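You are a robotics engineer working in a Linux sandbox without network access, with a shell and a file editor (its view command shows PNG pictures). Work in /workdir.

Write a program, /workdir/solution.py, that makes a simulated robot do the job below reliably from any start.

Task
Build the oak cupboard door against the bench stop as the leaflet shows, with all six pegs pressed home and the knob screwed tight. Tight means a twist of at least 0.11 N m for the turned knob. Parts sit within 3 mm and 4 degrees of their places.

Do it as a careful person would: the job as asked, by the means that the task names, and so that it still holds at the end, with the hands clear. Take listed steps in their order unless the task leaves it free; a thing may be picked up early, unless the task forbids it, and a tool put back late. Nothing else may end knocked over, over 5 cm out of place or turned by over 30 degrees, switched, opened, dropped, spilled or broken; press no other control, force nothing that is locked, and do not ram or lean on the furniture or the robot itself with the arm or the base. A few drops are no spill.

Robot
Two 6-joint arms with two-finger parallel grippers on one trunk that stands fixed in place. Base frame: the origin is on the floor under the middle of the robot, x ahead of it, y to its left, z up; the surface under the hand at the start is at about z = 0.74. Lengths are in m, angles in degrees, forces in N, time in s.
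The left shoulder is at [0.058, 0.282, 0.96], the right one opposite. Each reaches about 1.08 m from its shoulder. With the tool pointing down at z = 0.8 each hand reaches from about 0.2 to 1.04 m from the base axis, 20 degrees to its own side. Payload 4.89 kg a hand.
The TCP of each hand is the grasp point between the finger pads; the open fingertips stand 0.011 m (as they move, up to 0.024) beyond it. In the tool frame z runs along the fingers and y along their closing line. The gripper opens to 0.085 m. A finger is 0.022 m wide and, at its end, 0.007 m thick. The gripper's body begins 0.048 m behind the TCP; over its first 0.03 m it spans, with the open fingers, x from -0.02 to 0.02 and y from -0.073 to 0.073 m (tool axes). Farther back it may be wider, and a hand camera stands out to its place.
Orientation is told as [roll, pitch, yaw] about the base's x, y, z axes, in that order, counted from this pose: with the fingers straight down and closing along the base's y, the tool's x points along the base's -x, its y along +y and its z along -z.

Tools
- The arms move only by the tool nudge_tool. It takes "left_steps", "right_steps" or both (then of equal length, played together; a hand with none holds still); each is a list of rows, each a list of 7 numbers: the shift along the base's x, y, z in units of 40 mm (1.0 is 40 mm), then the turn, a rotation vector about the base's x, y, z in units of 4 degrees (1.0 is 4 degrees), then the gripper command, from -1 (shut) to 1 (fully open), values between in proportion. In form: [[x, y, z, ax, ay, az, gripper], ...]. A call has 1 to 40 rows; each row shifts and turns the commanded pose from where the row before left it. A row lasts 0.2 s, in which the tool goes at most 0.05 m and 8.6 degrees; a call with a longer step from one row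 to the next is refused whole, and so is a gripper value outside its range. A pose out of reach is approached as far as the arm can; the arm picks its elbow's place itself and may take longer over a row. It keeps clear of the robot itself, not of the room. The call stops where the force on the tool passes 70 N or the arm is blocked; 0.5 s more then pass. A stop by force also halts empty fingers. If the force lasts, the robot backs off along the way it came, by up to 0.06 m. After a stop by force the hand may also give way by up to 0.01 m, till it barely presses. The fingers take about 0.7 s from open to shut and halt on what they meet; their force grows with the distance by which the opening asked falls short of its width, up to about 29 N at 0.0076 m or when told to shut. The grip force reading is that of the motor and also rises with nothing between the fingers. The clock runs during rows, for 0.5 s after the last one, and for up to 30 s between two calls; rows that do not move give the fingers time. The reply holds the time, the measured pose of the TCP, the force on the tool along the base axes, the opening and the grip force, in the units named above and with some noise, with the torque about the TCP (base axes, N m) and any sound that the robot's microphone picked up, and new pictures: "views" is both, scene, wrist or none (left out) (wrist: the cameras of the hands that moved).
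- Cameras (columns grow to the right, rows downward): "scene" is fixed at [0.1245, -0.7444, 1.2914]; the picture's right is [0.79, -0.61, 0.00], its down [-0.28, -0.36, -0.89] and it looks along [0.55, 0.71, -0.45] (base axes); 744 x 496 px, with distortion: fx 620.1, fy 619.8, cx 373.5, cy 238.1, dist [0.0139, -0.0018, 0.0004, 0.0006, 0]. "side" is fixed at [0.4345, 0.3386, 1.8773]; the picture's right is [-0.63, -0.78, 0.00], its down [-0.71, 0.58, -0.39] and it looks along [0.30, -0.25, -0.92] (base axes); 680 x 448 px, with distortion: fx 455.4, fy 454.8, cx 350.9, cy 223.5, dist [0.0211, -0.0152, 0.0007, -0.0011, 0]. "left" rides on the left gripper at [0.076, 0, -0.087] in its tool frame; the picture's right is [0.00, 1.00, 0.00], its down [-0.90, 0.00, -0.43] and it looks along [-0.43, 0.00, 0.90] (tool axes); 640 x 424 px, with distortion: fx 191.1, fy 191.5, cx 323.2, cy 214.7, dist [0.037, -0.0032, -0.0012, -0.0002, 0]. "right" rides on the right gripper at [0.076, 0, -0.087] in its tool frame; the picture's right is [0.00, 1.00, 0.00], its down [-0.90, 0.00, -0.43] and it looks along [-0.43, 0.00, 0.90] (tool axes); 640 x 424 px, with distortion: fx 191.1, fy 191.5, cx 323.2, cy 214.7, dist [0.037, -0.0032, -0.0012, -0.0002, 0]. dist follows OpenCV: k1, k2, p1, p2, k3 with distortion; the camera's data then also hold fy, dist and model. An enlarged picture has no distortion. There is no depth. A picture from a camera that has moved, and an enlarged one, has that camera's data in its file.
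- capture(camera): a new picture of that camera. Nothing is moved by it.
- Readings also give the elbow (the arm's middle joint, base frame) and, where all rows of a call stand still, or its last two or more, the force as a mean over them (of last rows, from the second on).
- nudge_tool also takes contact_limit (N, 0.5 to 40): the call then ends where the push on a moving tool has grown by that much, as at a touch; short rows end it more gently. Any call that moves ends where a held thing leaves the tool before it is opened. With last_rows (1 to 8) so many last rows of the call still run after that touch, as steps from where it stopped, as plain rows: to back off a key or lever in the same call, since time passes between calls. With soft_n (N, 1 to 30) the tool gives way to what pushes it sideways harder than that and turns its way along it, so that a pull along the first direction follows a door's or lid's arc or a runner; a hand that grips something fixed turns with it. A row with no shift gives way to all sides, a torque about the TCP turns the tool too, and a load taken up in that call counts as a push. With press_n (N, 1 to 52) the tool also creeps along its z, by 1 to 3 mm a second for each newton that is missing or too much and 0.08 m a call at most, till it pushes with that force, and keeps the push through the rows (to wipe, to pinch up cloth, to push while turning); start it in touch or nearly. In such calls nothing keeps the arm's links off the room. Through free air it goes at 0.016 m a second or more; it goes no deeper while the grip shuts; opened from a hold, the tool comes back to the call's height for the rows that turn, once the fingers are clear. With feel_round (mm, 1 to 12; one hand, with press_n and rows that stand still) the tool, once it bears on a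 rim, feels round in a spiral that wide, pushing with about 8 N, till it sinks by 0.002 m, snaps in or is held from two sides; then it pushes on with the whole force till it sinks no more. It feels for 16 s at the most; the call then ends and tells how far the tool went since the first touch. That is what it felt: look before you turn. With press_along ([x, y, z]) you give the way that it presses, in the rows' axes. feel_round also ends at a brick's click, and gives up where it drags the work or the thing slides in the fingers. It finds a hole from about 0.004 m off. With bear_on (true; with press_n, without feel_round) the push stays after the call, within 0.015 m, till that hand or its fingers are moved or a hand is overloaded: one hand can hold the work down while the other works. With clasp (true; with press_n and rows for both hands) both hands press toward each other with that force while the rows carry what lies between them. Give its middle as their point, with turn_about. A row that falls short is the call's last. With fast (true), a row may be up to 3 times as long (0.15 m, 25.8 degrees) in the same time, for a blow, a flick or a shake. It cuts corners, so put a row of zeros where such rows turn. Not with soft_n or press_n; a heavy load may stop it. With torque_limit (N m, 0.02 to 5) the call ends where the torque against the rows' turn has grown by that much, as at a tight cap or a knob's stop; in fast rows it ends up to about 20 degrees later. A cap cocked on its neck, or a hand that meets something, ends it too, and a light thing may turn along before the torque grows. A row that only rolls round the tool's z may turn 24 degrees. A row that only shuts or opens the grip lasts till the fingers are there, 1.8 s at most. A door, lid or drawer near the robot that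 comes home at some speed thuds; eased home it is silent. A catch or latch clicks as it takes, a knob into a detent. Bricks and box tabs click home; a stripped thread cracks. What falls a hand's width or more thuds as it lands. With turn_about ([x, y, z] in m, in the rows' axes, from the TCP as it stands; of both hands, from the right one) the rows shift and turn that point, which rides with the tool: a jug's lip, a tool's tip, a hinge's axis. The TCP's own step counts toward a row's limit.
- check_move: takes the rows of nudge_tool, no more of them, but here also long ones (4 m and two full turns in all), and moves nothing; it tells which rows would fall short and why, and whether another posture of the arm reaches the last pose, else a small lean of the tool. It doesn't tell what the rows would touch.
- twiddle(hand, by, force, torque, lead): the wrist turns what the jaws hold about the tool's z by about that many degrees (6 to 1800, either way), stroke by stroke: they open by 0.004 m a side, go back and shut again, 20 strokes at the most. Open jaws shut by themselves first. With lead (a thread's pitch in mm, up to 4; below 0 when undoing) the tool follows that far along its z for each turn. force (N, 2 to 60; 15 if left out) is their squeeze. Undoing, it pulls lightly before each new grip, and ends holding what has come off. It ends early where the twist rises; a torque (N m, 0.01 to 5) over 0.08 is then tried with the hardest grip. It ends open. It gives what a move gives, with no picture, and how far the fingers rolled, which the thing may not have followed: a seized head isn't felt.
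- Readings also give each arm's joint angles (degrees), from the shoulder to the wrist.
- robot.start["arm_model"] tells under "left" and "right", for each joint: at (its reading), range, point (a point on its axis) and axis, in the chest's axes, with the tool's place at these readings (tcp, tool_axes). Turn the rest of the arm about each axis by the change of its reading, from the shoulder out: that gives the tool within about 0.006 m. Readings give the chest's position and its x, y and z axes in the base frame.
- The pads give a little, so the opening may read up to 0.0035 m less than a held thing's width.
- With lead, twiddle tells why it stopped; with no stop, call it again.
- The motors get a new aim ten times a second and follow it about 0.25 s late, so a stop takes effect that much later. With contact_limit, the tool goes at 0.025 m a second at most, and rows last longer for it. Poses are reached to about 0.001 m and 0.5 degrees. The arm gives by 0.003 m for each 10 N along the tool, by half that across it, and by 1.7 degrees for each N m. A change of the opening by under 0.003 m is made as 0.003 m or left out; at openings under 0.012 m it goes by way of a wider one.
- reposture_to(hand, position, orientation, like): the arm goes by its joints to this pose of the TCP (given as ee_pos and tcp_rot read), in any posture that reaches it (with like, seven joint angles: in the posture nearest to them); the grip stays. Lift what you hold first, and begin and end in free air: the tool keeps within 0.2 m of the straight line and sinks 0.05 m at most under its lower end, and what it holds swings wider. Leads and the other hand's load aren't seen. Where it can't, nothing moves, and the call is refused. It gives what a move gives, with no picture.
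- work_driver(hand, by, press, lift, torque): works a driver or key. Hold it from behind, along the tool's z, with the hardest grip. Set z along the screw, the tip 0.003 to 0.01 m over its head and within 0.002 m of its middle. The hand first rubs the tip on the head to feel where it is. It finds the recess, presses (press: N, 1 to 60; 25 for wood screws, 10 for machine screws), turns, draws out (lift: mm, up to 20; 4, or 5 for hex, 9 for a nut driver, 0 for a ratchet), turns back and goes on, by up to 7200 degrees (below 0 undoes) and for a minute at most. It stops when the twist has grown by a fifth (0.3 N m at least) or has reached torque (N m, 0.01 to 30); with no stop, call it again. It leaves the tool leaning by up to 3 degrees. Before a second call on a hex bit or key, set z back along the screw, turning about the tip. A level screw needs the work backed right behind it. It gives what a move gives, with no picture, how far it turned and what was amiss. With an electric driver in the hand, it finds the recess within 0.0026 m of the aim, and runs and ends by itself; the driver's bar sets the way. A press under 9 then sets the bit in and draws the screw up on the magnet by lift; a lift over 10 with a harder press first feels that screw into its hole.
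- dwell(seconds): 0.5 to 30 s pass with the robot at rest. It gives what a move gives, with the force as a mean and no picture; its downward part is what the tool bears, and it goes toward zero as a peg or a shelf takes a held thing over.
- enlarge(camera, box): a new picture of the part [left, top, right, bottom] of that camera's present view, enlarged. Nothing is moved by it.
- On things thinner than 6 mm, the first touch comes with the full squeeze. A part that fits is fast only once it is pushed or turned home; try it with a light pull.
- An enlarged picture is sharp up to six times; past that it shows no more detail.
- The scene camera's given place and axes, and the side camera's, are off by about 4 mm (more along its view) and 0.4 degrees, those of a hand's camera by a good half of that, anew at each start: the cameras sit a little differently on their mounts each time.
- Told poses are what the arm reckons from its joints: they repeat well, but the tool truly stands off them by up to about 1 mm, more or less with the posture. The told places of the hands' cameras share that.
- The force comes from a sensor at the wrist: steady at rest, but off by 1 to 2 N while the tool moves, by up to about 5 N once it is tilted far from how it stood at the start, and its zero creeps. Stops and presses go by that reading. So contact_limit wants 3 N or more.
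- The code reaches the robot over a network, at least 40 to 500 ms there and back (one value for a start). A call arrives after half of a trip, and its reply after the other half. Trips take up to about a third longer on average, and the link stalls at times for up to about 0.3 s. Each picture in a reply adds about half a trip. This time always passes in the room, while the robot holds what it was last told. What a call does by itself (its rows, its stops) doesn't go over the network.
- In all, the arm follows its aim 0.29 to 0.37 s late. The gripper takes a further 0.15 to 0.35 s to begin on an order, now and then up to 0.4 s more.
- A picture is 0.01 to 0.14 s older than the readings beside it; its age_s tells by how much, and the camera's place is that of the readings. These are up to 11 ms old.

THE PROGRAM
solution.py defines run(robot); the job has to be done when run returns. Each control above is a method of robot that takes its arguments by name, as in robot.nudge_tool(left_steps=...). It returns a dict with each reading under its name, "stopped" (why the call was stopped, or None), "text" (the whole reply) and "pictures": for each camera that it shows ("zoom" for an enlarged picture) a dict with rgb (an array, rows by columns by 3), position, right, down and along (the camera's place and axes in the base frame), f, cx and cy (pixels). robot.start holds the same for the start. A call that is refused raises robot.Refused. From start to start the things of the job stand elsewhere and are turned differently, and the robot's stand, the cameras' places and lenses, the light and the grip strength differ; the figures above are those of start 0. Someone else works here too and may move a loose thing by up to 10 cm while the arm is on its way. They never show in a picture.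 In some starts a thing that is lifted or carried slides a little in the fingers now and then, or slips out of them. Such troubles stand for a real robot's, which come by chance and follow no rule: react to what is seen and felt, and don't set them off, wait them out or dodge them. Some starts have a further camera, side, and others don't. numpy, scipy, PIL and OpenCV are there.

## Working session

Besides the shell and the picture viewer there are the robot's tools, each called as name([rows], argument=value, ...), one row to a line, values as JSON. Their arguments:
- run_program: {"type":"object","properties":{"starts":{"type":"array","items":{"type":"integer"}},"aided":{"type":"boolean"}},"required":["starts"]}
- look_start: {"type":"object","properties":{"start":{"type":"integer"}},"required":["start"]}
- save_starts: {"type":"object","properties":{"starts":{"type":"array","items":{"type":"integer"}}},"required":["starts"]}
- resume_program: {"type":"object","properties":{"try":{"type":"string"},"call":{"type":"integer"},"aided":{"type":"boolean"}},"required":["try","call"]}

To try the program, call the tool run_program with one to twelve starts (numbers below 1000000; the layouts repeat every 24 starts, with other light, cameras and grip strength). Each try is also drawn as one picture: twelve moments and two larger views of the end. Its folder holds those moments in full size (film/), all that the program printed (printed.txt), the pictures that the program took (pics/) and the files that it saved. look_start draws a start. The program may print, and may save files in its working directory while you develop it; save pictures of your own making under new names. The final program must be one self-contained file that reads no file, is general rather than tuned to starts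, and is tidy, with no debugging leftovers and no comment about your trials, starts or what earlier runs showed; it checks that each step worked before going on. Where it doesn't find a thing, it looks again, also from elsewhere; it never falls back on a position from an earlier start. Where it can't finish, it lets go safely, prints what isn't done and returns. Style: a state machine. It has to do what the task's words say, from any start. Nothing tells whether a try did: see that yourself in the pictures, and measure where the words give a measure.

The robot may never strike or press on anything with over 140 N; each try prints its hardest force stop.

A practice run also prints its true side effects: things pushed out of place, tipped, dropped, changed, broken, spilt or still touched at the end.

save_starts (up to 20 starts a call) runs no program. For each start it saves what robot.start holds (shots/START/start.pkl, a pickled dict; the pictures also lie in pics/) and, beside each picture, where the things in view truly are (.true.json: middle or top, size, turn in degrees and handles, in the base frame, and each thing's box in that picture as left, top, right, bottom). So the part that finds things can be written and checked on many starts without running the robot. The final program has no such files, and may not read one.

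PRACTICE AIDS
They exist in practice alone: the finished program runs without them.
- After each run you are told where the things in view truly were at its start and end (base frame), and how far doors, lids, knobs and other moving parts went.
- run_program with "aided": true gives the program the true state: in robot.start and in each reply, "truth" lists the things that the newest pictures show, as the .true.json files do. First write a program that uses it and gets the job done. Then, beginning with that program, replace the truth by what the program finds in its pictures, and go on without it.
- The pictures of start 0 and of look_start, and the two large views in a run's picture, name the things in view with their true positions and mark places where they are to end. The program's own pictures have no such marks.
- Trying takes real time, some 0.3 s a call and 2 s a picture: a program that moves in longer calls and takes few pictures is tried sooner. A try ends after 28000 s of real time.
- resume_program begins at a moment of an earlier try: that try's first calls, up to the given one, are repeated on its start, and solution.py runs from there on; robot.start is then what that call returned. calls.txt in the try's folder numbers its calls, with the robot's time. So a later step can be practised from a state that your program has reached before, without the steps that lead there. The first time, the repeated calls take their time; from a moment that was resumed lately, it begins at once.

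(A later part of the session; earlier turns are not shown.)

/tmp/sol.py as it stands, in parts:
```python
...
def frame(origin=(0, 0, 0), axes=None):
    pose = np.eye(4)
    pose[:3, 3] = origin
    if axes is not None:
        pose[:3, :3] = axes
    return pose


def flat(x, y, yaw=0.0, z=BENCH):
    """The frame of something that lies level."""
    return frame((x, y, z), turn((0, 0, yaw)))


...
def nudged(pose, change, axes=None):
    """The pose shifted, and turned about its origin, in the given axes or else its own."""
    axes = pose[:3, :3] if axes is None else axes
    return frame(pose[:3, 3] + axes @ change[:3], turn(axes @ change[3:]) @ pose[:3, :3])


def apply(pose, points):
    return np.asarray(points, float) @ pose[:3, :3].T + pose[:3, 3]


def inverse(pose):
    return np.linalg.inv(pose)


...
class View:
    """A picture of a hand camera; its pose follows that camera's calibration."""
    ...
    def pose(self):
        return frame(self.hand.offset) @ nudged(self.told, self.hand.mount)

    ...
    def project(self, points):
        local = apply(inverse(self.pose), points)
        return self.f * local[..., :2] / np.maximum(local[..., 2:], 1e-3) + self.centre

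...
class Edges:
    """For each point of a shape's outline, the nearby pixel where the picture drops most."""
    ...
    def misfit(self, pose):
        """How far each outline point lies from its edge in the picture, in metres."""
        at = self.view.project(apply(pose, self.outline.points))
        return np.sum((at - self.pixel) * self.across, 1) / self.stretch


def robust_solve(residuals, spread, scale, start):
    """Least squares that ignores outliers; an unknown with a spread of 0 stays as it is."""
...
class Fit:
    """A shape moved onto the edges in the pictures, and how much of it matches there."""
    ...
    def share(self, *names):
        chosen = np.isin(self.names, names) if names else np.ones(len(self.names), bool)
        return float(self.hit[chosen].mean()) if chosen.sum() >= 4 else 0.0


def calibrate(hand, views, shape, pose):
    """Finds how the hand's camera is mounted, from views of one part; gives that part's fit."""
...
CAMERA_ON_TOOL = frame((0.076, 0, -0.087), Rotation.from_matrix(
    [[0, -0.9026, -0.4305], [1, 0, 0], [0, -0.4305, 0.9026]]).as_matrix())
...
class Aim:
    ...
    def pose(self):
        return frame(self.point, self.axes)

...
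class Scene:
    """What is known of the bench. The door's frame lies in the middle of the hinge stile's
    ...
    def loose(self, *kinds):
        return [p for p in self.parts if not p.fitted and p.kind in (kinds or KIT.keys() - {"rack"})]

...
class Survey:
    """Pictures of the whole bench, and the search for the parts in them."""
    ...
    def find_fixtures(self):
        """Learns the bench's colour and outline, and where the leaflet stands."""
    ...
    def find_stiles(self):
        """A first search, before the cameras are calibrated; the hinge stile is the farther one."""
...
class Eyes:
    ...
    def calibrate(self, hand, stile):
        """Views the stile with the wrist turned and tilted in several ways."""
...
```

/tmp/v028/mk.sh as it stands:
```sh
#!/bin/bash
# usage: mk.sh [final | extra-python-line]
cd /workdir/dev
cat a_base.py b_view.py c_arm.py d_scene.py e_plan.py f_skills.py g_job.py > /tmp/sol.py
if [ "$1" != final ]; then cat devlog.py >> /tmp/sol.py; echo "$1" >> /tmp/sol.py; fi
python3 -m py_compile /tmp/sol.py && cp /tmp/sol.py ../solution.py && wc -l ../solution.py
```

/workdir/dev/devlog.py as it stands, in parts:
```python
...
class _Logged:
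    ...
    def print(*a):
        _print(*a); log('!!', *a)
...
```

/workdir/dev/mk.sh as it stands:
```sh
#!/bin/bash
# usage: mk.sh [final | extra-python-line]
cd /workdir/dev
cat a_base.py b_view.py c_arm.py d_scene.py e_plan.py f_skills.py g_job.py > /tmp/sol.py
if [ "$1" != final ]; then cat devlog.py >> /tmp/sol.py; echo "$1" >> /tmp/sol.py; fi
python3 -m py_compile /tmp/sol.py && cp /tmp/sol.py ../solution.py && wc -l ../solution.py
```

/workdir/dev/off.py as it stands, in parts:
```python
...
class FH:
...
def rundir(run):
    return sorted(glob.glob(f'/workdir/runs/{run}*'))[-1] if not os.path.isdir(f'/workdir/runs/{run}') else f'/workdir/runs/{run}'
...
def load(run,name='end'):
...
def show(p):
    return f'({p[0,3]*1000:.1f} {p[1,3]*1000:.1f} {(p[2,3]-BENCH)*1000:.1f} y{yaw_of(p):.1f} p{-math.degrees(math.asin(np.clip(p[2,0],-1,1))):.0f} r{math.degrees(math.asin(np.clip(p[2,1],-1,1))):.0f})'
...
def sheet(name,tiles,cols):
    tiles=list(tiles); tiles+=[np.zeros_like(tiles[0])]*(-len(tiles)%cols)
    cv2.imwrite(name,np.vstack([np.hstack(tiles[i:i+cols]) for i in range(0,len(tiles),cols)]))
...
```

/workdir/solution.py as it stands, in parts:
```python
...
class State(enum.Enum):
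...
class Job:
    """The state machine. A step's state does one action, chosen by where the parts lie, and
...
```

```bash
cd /workdir; cd runs/037_start500022; ls; sed -n 1,70p calls.txt | cut -c1-130; ls pics | head -60 | tr '\n' ' '; cat /workdir/dev/mont.py
```

```text
calls.txt
film
film.png
pics
printed.txt
solution.py
1 3.2 s nudge_tool
2 3.5 s enlarge
3 3.9 s enlarge
4 6.3 s nudge_tool
5 6.6 s enlarge
6 7.0 s enlarge
7 9.2 s nudge_tool
8 9.5 s enlarge
9 9.9 s enlarge
10 13.1 s nudge_tool
11 13.4 s enlarge
12 13.8 s enlarge
13 15.9 s nudge_tool
14 16.2 s enlarge
15 16.6 s enlarge
16 19.0 s nudge_tool
17 19.4 s enlarge
18 19.8 s enlarge
19 23.4 s nudge_tool
20 30.9 s nudge_tool
21 31.1 s enlarge
22 33.7 s nudge_tool
23 34.0 s enlarge
24 38.4 s nudge_tool
25 38.7 s enlarge
26 41.3 s nudge_tool
27 41.5 s enlarge
28 44.6 s nudge_tool
29 44.9 s enlarge
30 49.3 s nudge_tool
31 49.5 s enlarge
32 52.2 s nudge_tool
33 52.5 s enlarge
34 56.9 s nudge_tool
35 57.2 s enlarge
36 59.8 s nudge_tool
37 60.1 s enlarge
38 63.3 s nudge_tool
39 63.6 s enlarge
40 68.6 s nudge_tool
41 72.0 s nudge_tool
42 72.3 s enlarge
43 72.8 s enlarge
44 75.2 s nudge_tool
45 75.5 s enlarge
46 75.9 s enlarge
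47 78.1 s nudge_tool
48 78.4 s enlarge
49 78.8 s enlarge
50 82.3 s nudge_tool
51 82.5 s enlarge
52 83.0 s enlarge
53 85.1 s nudge_tool
54 85.4 s enlarge
55 85.8 s enlarge
56 88.2 s nudge_tool
57 88.5 s enlarge
58 88.9 s enlarge
59 92.5 s nudge_tool
60 99.9 s nudge_tool
61 100.2 s enlarge
62 102.8 s nudge_tool
63 103.1 s enlarge
64 107.5 s nudge_tool
65 107.8 s enlarge
66 110.4 s nudge_tool
67 110.7 s enlarge
68 114.0 s nudge_tool
69 114.3 s enlarge
70 118.7 s nudge_tool
000_left.json 000_left.png 000_right.json 000_right.png 000_scene.json 000_scene.png 000_side.json 000_side.png 002_zoom.json 002_zoom.png 003_zoom.json 003_zoom.png 006_zoom.json 006_zoom.png 007_zoom.json 007_zoom.png 009_zoom.json 009_zoom.png 010_zoom.json 010_zoom.png 013_zoom.json 013_zoom.png 014_zoom.json 014_zoom.png 016_zoom.json 016_zoom.png 017_zoom.json 017_zoom.png 020_zoom.json 020_zoom.png 021_zoom.json 021_zoom.png 025_zoom.json 025_zoom.png 027_zoom.json 027_zoom.png 030_zoom.json 030_zoom.png 032_zoom.json 032_zoom.png 035_zoom.json 035_zoom.png 037_zoom.json 037_zoom.png 040_zoom.json 040_zoom.png 042_zoom.json 042_zoom.png 045_zoom.json 045_zoom.png 047_zoom.json 047_zoom.png 051_zoom.json 051_zoom.png 052_zoom.json 052_zoom.png 055_zoom.json 055_zoom.png 056_zoom.json 056_zoom.png import sys,cv2,numpy as np
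out=sys.argv[1]; cols=int(sys.argv[2]); fs=sys.argv[3:]
ims=[cv2.imread(f) for f in fs]
H=max(i.shape[0] for i in ims);W=max(i.shape[1] for i in ims)
rows=(len(ims)+cols-1)//cols
M=np.zeros((rows*H,cols*W,3),np.uint8)
for k,(i,f) in enumerate(zip(ims,fs)):
    cv2.putText(i,f.split('/')[-1][:-4],(4,16),0,0.55,(0,255,255),1)
    M[k//cols*H:k//cols*H+i.shape[0],k%cols*W:k%cols*W+i.shape[1]]=i
cv2.imwrite(out,M)
```

```bash
cd /workdir/dev; sed -n 60,97p devlog.py; cat off.py | sed -n 1,64p; cat > /tmp/hook.py <<'EOF'
Job.rails = lambda self: State.DONE
EOF
./mk.sh "$(cat /tmp/hook.py)"
```

```text
        sc = job.scene; shp = lambda p: None if p.shape is SHAPES[p.kind] else 'edge'
        _pk.dump(dict(parts=[(p.kind, p.pose, p.fitted, p.grooves, shp(p)) for p in sc.parts], stop=sc.stop, bench=sc.bench, sheet=sc.sheet, sheet_wide=sc.sheet_wide, lost_at=job.lost_at, step=job.step.name,
                      views=[v.n for v in job.pictures.views] if job.pictures else [], fits=fits,
                      hands={h.name: (h.mount, h.offset, h.bench_tint, h.bench_light, h.opening) for h in job.planner.hands}), open(name + '.pkl', 'wb'))
    Job.dump = dump
    for st in State:
        name = st.name.lower()
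        if hasattr(Job, name):
            def wrapped(job, fn=getattr(Job, name), name=name):
                job_box[0] = job
                log('STATE', name, f'real {_tm.time() - _L[0].t0:.0f}')
                if job.scene.stop is not None: job.dump(f'j{_L[0].n:04d}')
                if name == globals().get('STOP_AT') or (name == 'rails' and globals().get('STOP_AT') == 'grooves' and all(len(r.grooves) == 2 for r in job.scene.loose('rail'))): return State.DONE
                return fn(job)
            setattr(Job, name, wrapped)
    for name in ('reach', 'lay', 'stand_peg', 'start_knob'):
        def wr(s, x, *a, fn=getattr(Hands, name), name=name):
            g = x if name == 'reach' else x.grip
            log(name, g.part.kind, g.hand.name, _show(g.part.pose), 'aim', np.round(g.aim.angles).tolist(), f'gap {g.gap:.3f} cost {x.cost:.2f}', '' if name == 'reach' else f'to {_show(x.goal)} {np.round(x.aim.angles).tolist()}')
            return fn(s, x, *a)
        setattr(Hands, name, wr)
    for name in ("roll", "shove"):
        def wr2(s, part, x, fn=getattr(Hands, name), name=name):
            log(name, part.kind, x.hand.name, _show(part.pose), "aim", np.round(x.aim.angles).tolist(), "shift", np.round(x.shift * 1000).tolist(), f"cost {x.cost:.2f}"); return fn(s, part, x)
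        setattr(Hands, name, wr2)
    sg = Eyes.sees_groove
    def sgr(s, rail, side):
        r = sg(s, rail, side); log('groove', _show(rail.pose), side, r); return r
    Eyes.sees_groove = sgr
def run(robot):
    _L[0] = _Logged(robot); box = [None]; _hooks(box)
    try:
        _run(_L[0])
    except Exception:
        log(_tb.format_exc()); raise
    finally:
        log(f'END real {_tm.time() - _L[0].t0:.0f}')
        if box[0]: box[0].dump('end')
# offline helpers: from off import * gives the solution's names, load(run, dump), view(run, n, hands)
import pickle,glob,sys,time,os
_src=''.join(open(f'/workdir/dev/{n}.py').read() for n in 'a_base b_view c_arm d_scene e_plan f_skills g_job'.split())
open('/tmp/offsol.py','w').write(_src)
exec(compile(_src,'/tmp/offsol.py','exec'))
class FH:
    def __init__(s,name,d=None):
        s.name=name; s.offset=np.zeros(3); s.mount=np.zeros(6); s.gap=0.085
        if d is not None: s.mount,s.offset,s.bench_tint,s.bench_light=d[:4]
def rundir(run):
    return sorted(glob.glob(f'/workdir/runs/{run}*'))[-1] if not os.path.isdir(f'/workdir/runs/{run}') else f'/workdir/runs/{run}'
def view(run,n,H):
    p=pickle.load(open(f'{rundir(run)}/v{n:04d}.pkl','rb')); v=View.__new__(View)
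    v.rgb=cv2.imdecode(p['png'],1); v.f,v.centre,v.told,v.told_tool,v.gap,v.hand=p['f'],p['centre'],p['told'],p['told_tool'],p['gap'],H[p['hand']]; v.n=n
    return v
def load(run,name='end'):
    d=pickle.load(open(f'{rundir(run)}/{name}.pkl','rb')); sc=Scene()
    H={n:FH(n,x) for n,x in d['hands'].items()}
    for kind,pose,fitted,grooves,shp in d['parts']:
        p=Part(kind,pose,ON_EDGE[kind] if shp else None); p.fitted,p.grooves=fitted,grooves; sc.parts.append(p)
    st=[p for p in sc.parts if p.kind=='stile' and p.fitted]
    sc.hinge=max(st,key=lambda p:p.centre[0]) if st else None
    sc.stop,sc.bench,sc.sheet,sc.sheet_wide=d['stop'],d['bench'],d['sheet'],d['sheet_wide']
    if sc.bench is not None and sc.bench.shape!=(2,2):
        b=GRID[(GRID@sc.bench[:,:2].T+sc.bench[:,2]).max(-1)<0]
        sc.bench=np.transpose([at[c>0.4*c.max()][[0,-1]] for at,c in [np.unique(x,return_counts=True) for x in b.T]])
    return sc,H,d
def survey(run,name='end'):
    sc,H,d=load(run,name); return Survey(sc,[view(run,n,H) for n in d['views']]),H,d
def show(p):
    return f'({p[0,3]*1000:.1f} {p[1,3]*1000:.1f} {(p[2,3]-BENCH)*1000:.1f} y{yaw_of(p):.1f} p{-math.degrees(math.asin(np.clip(p[2,0],-1,1))):.0f} r{math.degrees(math.asin(np.clip(p[2,1],-1,1))):.0f})'
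def crop(v,centre,half=0.035,size=260,parts=(),img=None,gain=1.0):
    c=v.project(np.array(centre)); r=v.f*half/length(v.eye-centre); k=size/(2*r)
    M=np.array([[k,0,size/2-k*c[0]],[0,k,size/2-k*c[1]]])
    src=v.rgb[...,::-1] if img is None else cv2.cvtColor(np.clip(img,0,255).astype(np.uint8),cv2.COLOR_GRAY2BGR)
    out=cv2.warpAffine(np.clip(src*gain,0,255).astype(np.uint8),M,(size,size),flags=cv2.INTER_CUBIC)
    for p in parts:
        o=p.shape.outline(apply(inverse(p.pose),v.eye))
        for q in v.project(apply(p.pose,o.points))@M[:,:2].T+M[:,2]:
            cv2.circle(out,tuple(np.round(q).astype(int)),0,(0,255,0),1)
    cv2.putText(out,str(v.n),(3,12),0,0.4,(255,255,0)); return out
def sheet(name,tiles,cols):
    tiles=list(tiles); tiles+=[np.zeros_like(tiles[0])]*(-len(tiles)%cols)
    cv2.imwrite(name,np.vstack([np.hstack(tiles[i:i+cols]) for i in range(0,len(tiles),cols)]))
class KinRobot:
    class Refused(Exception): pass
def kin_hands():
    r={'chest position':[0,0,0.96]}
    for n,s in(('left',1),('right',-1)):
        r.update({n+'_ee_pos':[0.5,0.55*s,0.95],n+'_tcp_rot':[0,0,0],n+'_finger_gap':0.085,n+'_joint angles':[0]*7,n+'_wrist_force':[0,0,0]})
    return [Hand(KinRobot(),r,n) for n in('left','right')]
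def plot(sc,name='/tmp/a.png',extra=(),box=(0.35,1.25,-0.7,0.7),k=700):
    im=np.full((int((box[1]-box[0])*k),int((box[3]-box[2])*k),3),60,np.uint8)
    px=lambda p:np.stack([(box[3]-p[...,1])*k,(box[1]-p[...,0])*k],-1)
    g=GRID[::2,::2]; 
    for q in px(g[np.abs(sc.from_edge(g))<0.002]): cv2.circle(im,tuple(q.astype(int)),0,(200,200,200))
    paint(im,px(sc.leaflet.corners),(90,90,110)); paint(im,px(apply(sc.sheet,cloud((0,-sc.sheet_wide/2,0),(0.002,sc.sheet_wide/2,SHEET_HIGH),9))),(230,230,230))
    for b in sc.stop_blocks: paint(im,px(b.corners),(80,90,130))
    for p in sorted(sc.parts,key=lambda p:p.points[:,2].max()):
        for b in p.blocks: paint(im,px(b.corners),(40,60,200) if p.shape.material=='walnut' else (90,190,230) if not p.fitted else (60,140,170))
    for pts in extra:
        for q in px(pts): cv2.circle(im,tuple(q.astype(int)),0,(0,255,0))
    if name: cv2.imwrite(name,im)
    return im
2291 ../solution.py
```

run_program(starts=[500022])

```text
start 500022: the program ran to its end; ended at 116 s after 64 calls; force stops 0; side effects: none; picture: runs/038_start500022/film.png
truly, at the start (base frame, m): closing stile middle [0.496, 0.115, 0.755], turned 95.0 degrees; end rail middle [0.637, 0.584, 0.75], turned -88.0 degrees; middle rail middle [0.653, 0.116, 0.75], turned -42.0 degrees; end rail middle [0.577, 0.335, 0.75], turned 76.0 degrees; tongued board middle [0.473, -0.137, 0.75], turned -87.0 degrees; tongued board middle [0.605, -0.377, 0.75], turned 2.0 degrees; tongued board middle [0.598, -0.078, 0.75], turned 60.0 degrees; tongued board middle [0.567, -0.223, 0.75], turned 65.0 degrees; tongued board middle [0.764, -0.143, 0.75], turned -82.0 degrees; tongued board middle [0.791, -0.365, 0.75], turned -139.0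 degrees; joint peg middle [0.729, 0.435, 0.762], turned -90.0 degrees; joint peg middle [0.689, 0.452, 0.747], turned -118.0 degrees; joint peg middle [0.729, 0.345, 0.762], turned -90.0 degrees; joint peg middle [0.858, 0.454, 0.747], turned 61.0 degrees; joint peg middle [0.823, 0.392, 0.747], turned -130.0 degrees; joint peg middle [0.935, 0.383, 0.747], turned -99.0 degrees
truly, at the end (base frame, m): closing stile middle [0.496, 0.115, 0.755], turned 95.0 degrees; end rail middle [0.637, 0.584, 0.75], turned -88.0 degrees; middle rail middle [0.653, 0.116, 0.75], turned -42.0 degrees; end rail middle [0.577, 0.335, 0.75], turned 76.0 degrees; tongued board middle [0.473, -0.137, 0.75], turned -87.0 degrees; tongued board middle [0.605, -0.377, 0.75], turned 2.0 degrees; tongued board middle [0.598, -0.078, 0.75], turned 60.0 degrees; tongued board middle [0.567, -0.223, 0.75], turned 65.0 degrees; tongued board middle [0.764, -0.143, 0.75], turned -82.0 degrees; tongued board middle [0.791, -0.365, 0.75], turned -139.0 degrees; joint peg middle [0.729, 0.435, 0.762], turned -90.0 degrees; joint peg middle [0.689, 0.452, 0.747], turned -118.0 degrees; joint peg middle [0.729, 0.345, 0.762], turned -90.0 degrees; joint peg middle [0.858, 0.454, 0.747], turned 61.0 degrees; joint peg middle [0.823, 0.392, 0.747], turned -130.0 degrees; joint peg middle [0.935, 0.383, 0.747], turned -99.0 degrees
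The door is built.
```

```bash
cd /workdir/dev; ./mk.sh final; cat ../runs/037_start500022/pics/025_zoom.json | head -40; cat > t9.py <<'EOF'
# replay a final-build run's first survey and calibration from its pics/
from off import *
import json
def views(run):
    H={n:FH(n) for n in('left','right')}; out=[]
    for f in sorted(glob.glob(f'{rundir(run)}/pics/*_zoom.json'))[:int(os.environ.get('N',22))]:
        j=json.load(open(f)); out.append((f,j))
    vs=[]
    for k,(f,j) in enumerate(out):
        h=H['left' if k>=12 or k%2==0 else 'right']
        axes=Rotation.from_matrix(np.stack([j['right'],j['down'],j['along']],1)).as_matrix()
        h.told_pose=frame(j['position'],axes)@inverse(CAMERA_ON_TOOL)
        v=View(dict(j,rgb=cv2.imread(f[:-4]+'png')[...,::-1]),h); v.n=k; vs.append(v)
    return vs,H
if __name__=='__main__':
    vs,H=views(sys.argv[1]); sc=Scene(); sv=Survey(sc,vs[:12]); sv.find_fixtures(); sv.find_stiles()
    st=sc.loose('stile')[0]; print('stile',show(st.pose),'hinge',show(sc.hinge.pose))
    h=H['left']
    for flip in(0,180):
        f=calibrate(h,vs[12:22],st.shape,st.pose@flat(0,0,flip,0))
        print(flip,show(f.pose),np.round(h.mount*[1e3,1e3,1e3,1,1,1],2),{n:round(f.share(n),2) for n in np.unique(f.names)})
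EOF
python3 t9.py 037_start500022; grep -m3 "fit stile" ../runs/038_start500022/trace.txt
```

```text
2193 ../solution.py
{"position": [0.4958, 0.1118, 0.9096], "right": [0.08, -0.9968, -0.0023], "down": [-0.9001, -0.0732, 0.4296], "along": [-0.4284, -0.0324, -0.9031], "f": 246.2, "cx": 316.5, "cy": 264.5, "age_s": 0.13}stile (495.6 111.3 0.0 y94.5 p-0 r0) hinge (779.3 96.0 0.0 y-89.5 p-0 r0)
0 (490.8 119.6 -3.8 y94.6 p-0 r0) [-4.41  1.33  1.39 -0.72  0.09 -0.05] {np.str_('back'): 0.25, np.str_('front'): 0.25, np.str_('hole'): 0.23, np.str_('left'): 0.22, np.str_('right'): 0.45}
180 (490.8 119.6 -3.7 y-85.5 p-0 r0) [-4.52  1.51  1.3  -0.67  0.11 -0.02] {np.str_('back'): 0.25, np.str_('front'): 0.25, np.str_('hole'): 0.0, np.str_('left'): 0.46, np.str_('right'): 0.22}
>> fit stile v 21 (494.8 114.2 -1.3 y94.6 p-0 r0) d [-0.0, 0.0, 0.0] b1.00 f1.00 h1.00 l1.00 r1.00
>> fit stile v 21 (494.8 114.2 -0.9 y-85.4 p-0 r0) d [-0.0, 0.0, 0.0] b1.00 f1.00 h0.00 l1.00 r1.00
>> fit stile v 41 (779.2 99.2 0.0 y-89.9 p-0 r0) d [-0.8, 3.2, 0.0] b1.00 f1.00 h1.00 l0.96 r1.00
```

```bash
cd /workdir/dev; cat > /tmp/t.py <<'EOF'
from t9 import *
vs,H=views('037_start500022'); sc=Scene(); sv=Survey(sc,vs[:12]); sv.find_fixtures(); sv.find_stiles()
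st=sc.loose('stile')[0]; h=H['left']; V=vs[12:22]
d=pickle.load(open('/workdir/runs/038_start500022/end.pkl','rb')); print('good mount',np.round(d['hands']['left'][0]*[1e3,1e3,1e3,1,1,1],2))
def cal(hand,views,shape,pose,reaches,scale=0.5):
    change=np.r_[hand.mount,np.zeros(6)]
    def misfits(x):
        hand.mount=x[:6]
        return np.concatenate([f.misfit(nudged(pose,x[6:]))[f.good] for f in found])
    for reach in reaches:
        found=[Edges(view,shape,nudged(pose,change[6:]),reach) for view in views]
        change=robust_solve(misfits,(0.005,)*3+(0.5,)*3+(0.02,0.02,0.003,0,0,5),reach*scale,change); hand.mount=change[:6]
        print('  ',reach,np.round(change*([1e3]*3+[1]*3)*1 if 0 else change*np.array(([1e3]*3+[1]*3)*2),1))
    return Fit(views,shape,nudged(pose,change[6:]),0.0015)
for R in((0.009,0.007,0.004,0.002,0.001),(0.014,0.01,0.007,0.004,0.002,0.001),(0.018,0.012,0.007,0.004,0.002,0.001)):
    h.mount=np.zeros(6); f=cal(h,V,st.shape,st.pose,R); print(R,show(f.pose),{str(n):round(f.share(n),2) for n in np.unique(f.names)})
h.mount=np.zeros(6)
tiles=[]
for v in V:
    im=v.rgb[...,::-1].copy()
    for q in v.project(apply(st.pose,st.shape.edges.points)): cv2.circle(im,tuple(np.round(q).astype(int)),1,(0,255,0),-1)
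    tiles.append(cv2.resize(im,(426,282)))
sheet('/tmp/a.png',tiles,4)
EOF
PYTHONPATH=. python3 /tmp/t.py
```

```text
Traceback (most recent call last):
  File "/tmp/t.py", line 1, in <module>
    from t9 import *
  File "/workdir/dev/t9.py", line 2, in <module>
    from off import *
  File "/workdir/dev/off.py", line 5, in <module>
    exec(compile(_src,'/tmp/offsol.py','exec'))
    ~~~~^^^^^^^^^^^^^^^^^^^^^^^^^^^^^^^^^^^^^^^
  File "/tmp/offsol.py", line 16, in <module>
    import cv2
ModuleNotFoundError: No module named 'cv2'
```

View /tmp/a.png

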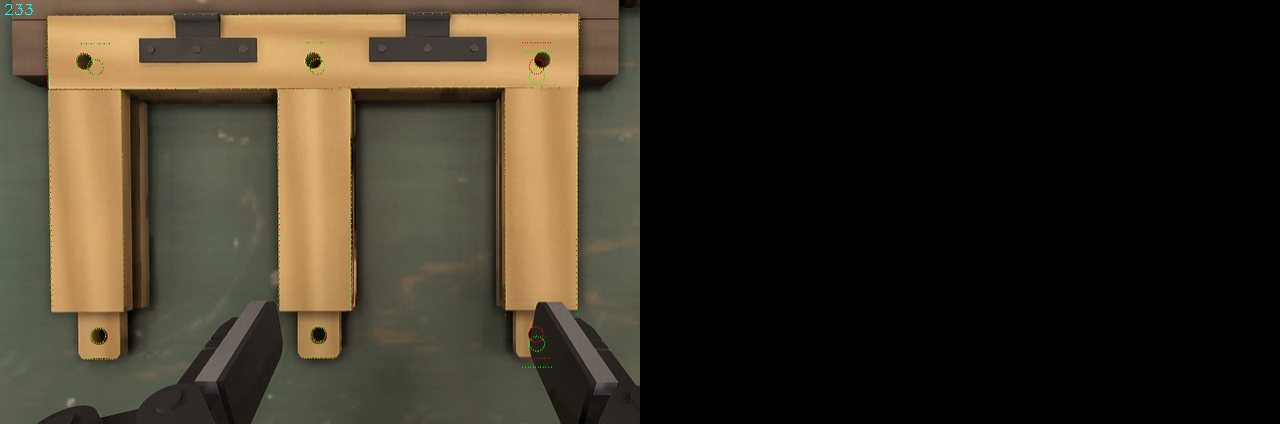

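```bash
cd /workdir/dev; cp /tmp/t.py t10.py; python3 t10.py
```

```text
good mount [ 0.47  0.95 -1.46  0.03  0.27 -0.  ]
   0.009 [-2.4  3.1  0.1 -0.2 -0.1 -0.   7.5  3.9 -2.2  0.   0.   0. ]
   0.007 [-4.1  3.   0.3 -0.3  0.1 -0.   8.2  4.1 -2.3  0.   0.  -0. ]
   0.004 [-4.4  2.4  0.8 -0.4  0.1 -0.   8.5  4.  -2.9  0.   0.   0. ]
   0.002 [-4.4  1.7  1.2 -0.6  0.1 -0.   8.6  4.1 -3.6  0.   0.   0. ]
   0.001 [-4.4  1.3  1.4 -0.7  0.1 -0.   8.7  4.1 -3.8  0.   0.   0.1]
(0.009, 0.007, 0.004, 0.002, 0.001) (490.8 119.6 -3.8 y94.6 p-0 r0) {'back': 0.25, 'front': 0.25, 'hole': 0.23, 'left': 0.22, 'right': 0.45}
   0.014 [-0.1  3.4  0.1 -0.4  0.1  0.   4.4  5.3 -2.3  0.   0.  -0.1]
   0.01 [-1.1  3.5  0.7 -0.5  0.3  0.1  4.4  5.9 -2.6  0.   0.  -0.1]
   0.007 [-1.4  3.5  1.4 -0.7  0.3  0.1  4.8  6.4 -3.2  0.   0.  -0.1]
   0.004 [-0.7  3.2  2.9 -1.1  0.2 -0.   4.4  7.7 -4.7  0.   0.   0. ]
   0.002 [-0.3  1.8  4.2 -1.6  0.2 -0.   4.2  8.2 -6.3  0.   0.   0. ]
   0.001 [ 0.1  1.1  4.9 -1.8  0.1 -0.   4.   8.5 -7.1  0.   0.   0.1]
(0.014, 0.01, 0.007, 0.004, 0.002, 0.001) (486.8 114.6 -7.1 y94.6 p-0 r0) {'back': 0.25, 'front': 0.29, 'hole': 0.23, 'left': 0.22, 'right': 0.5}
   0.018 [ 0.1  3.6 -0.3 -0.3  0.  -0.   4.6  5.2 -1.9  0.   0.   0.1]
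   0.012 [-0.7  3.8  0.5 -0.4  0.3  0.1  4.   6.  -2.4  0.   0.  -0.2]
   0.007 [-0.9  4.1  1.8 -0.8  0.3  0.1  4.   7.3 -3.4  0.   0.  -0.1]
   0.004 [-0.3  3.4  3.5 -1.3  0.3  0.   3.6  8.5 -5.1  0.   0.  -0.1]
   0.002 [ 0.2  1.7  4.7 -1.7  0.2  0.   3.6  8.6 -6.7  0.   0.  -0. ]
   0.001 [ 0.4  1.1  5.2 -1.9  0.1 -0.   3.7  8.7 -7.4  0.   0.   0. ]
(0.018, 0.012, 0.007, 0.004, 0.002, 0.001) (486.6 114.3 -7.4 y94.5 p-0 r0) {'back': 0.25, 'front': 0.29, 'hole': 0.23, 'left': 0.22, 'right': 0.53}
```

View /tmp/a.png

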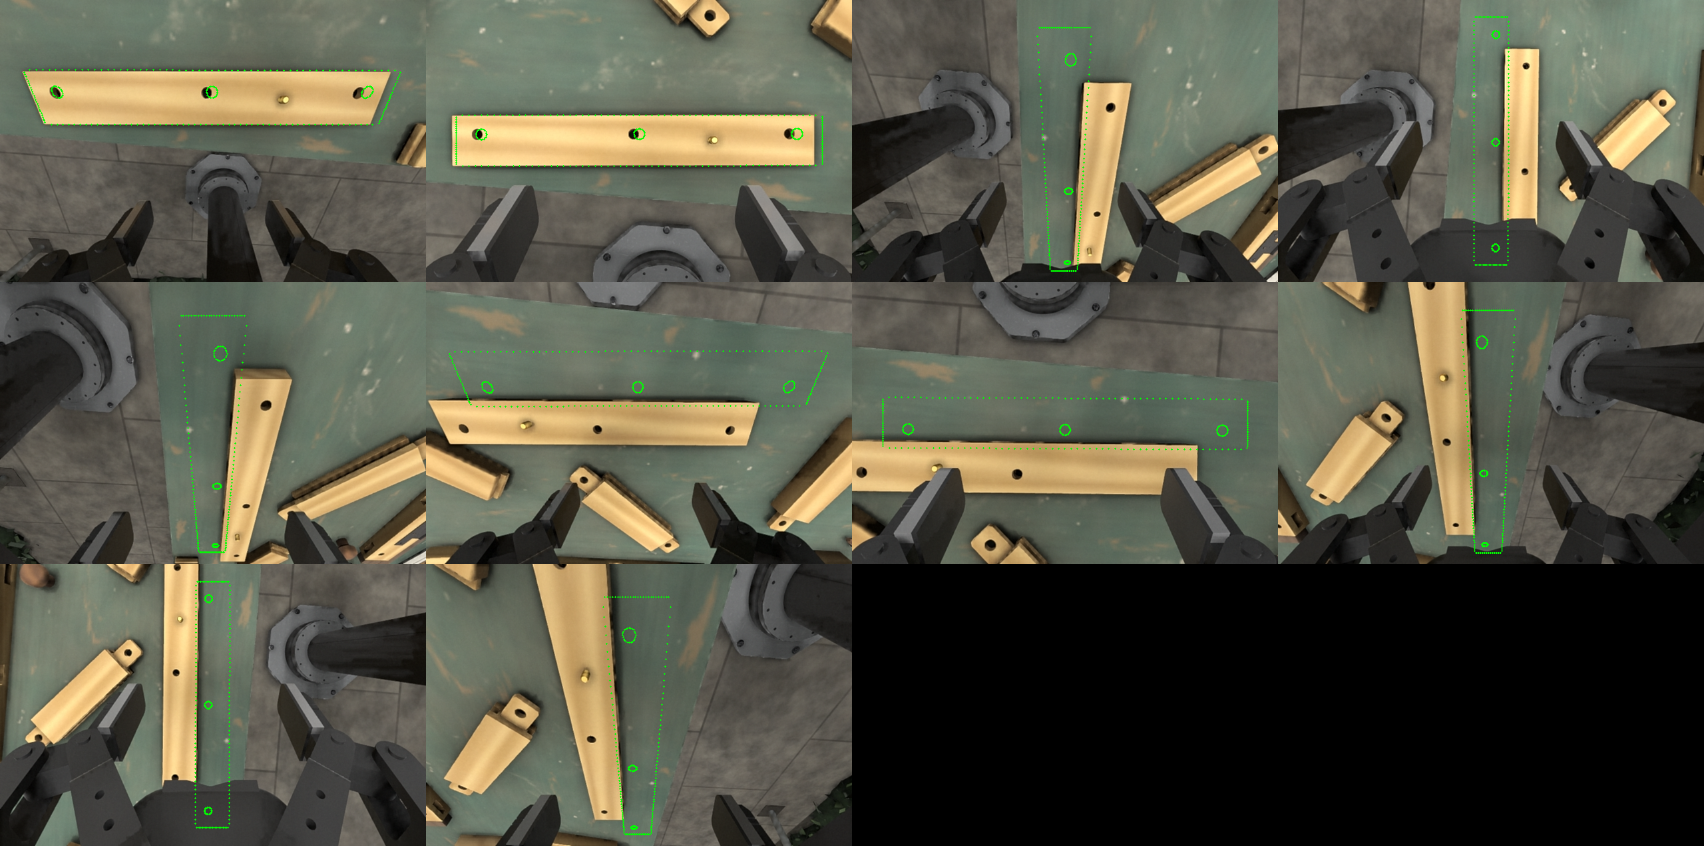

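```bash
cd /workdir; md5sum solution.py dev/v035/solution_final.py runs/037_start500016/solution.py
```

```text
d97fc2c6d30efaf0847e3968125f2abb  solution.py
d97fc2c6d30efaf0847e3968125f2abb  dev/v035/solution_final.py
d97fc2c6d30efaf0847e3968125f2abb  runs/037_start500016/solution.py
```

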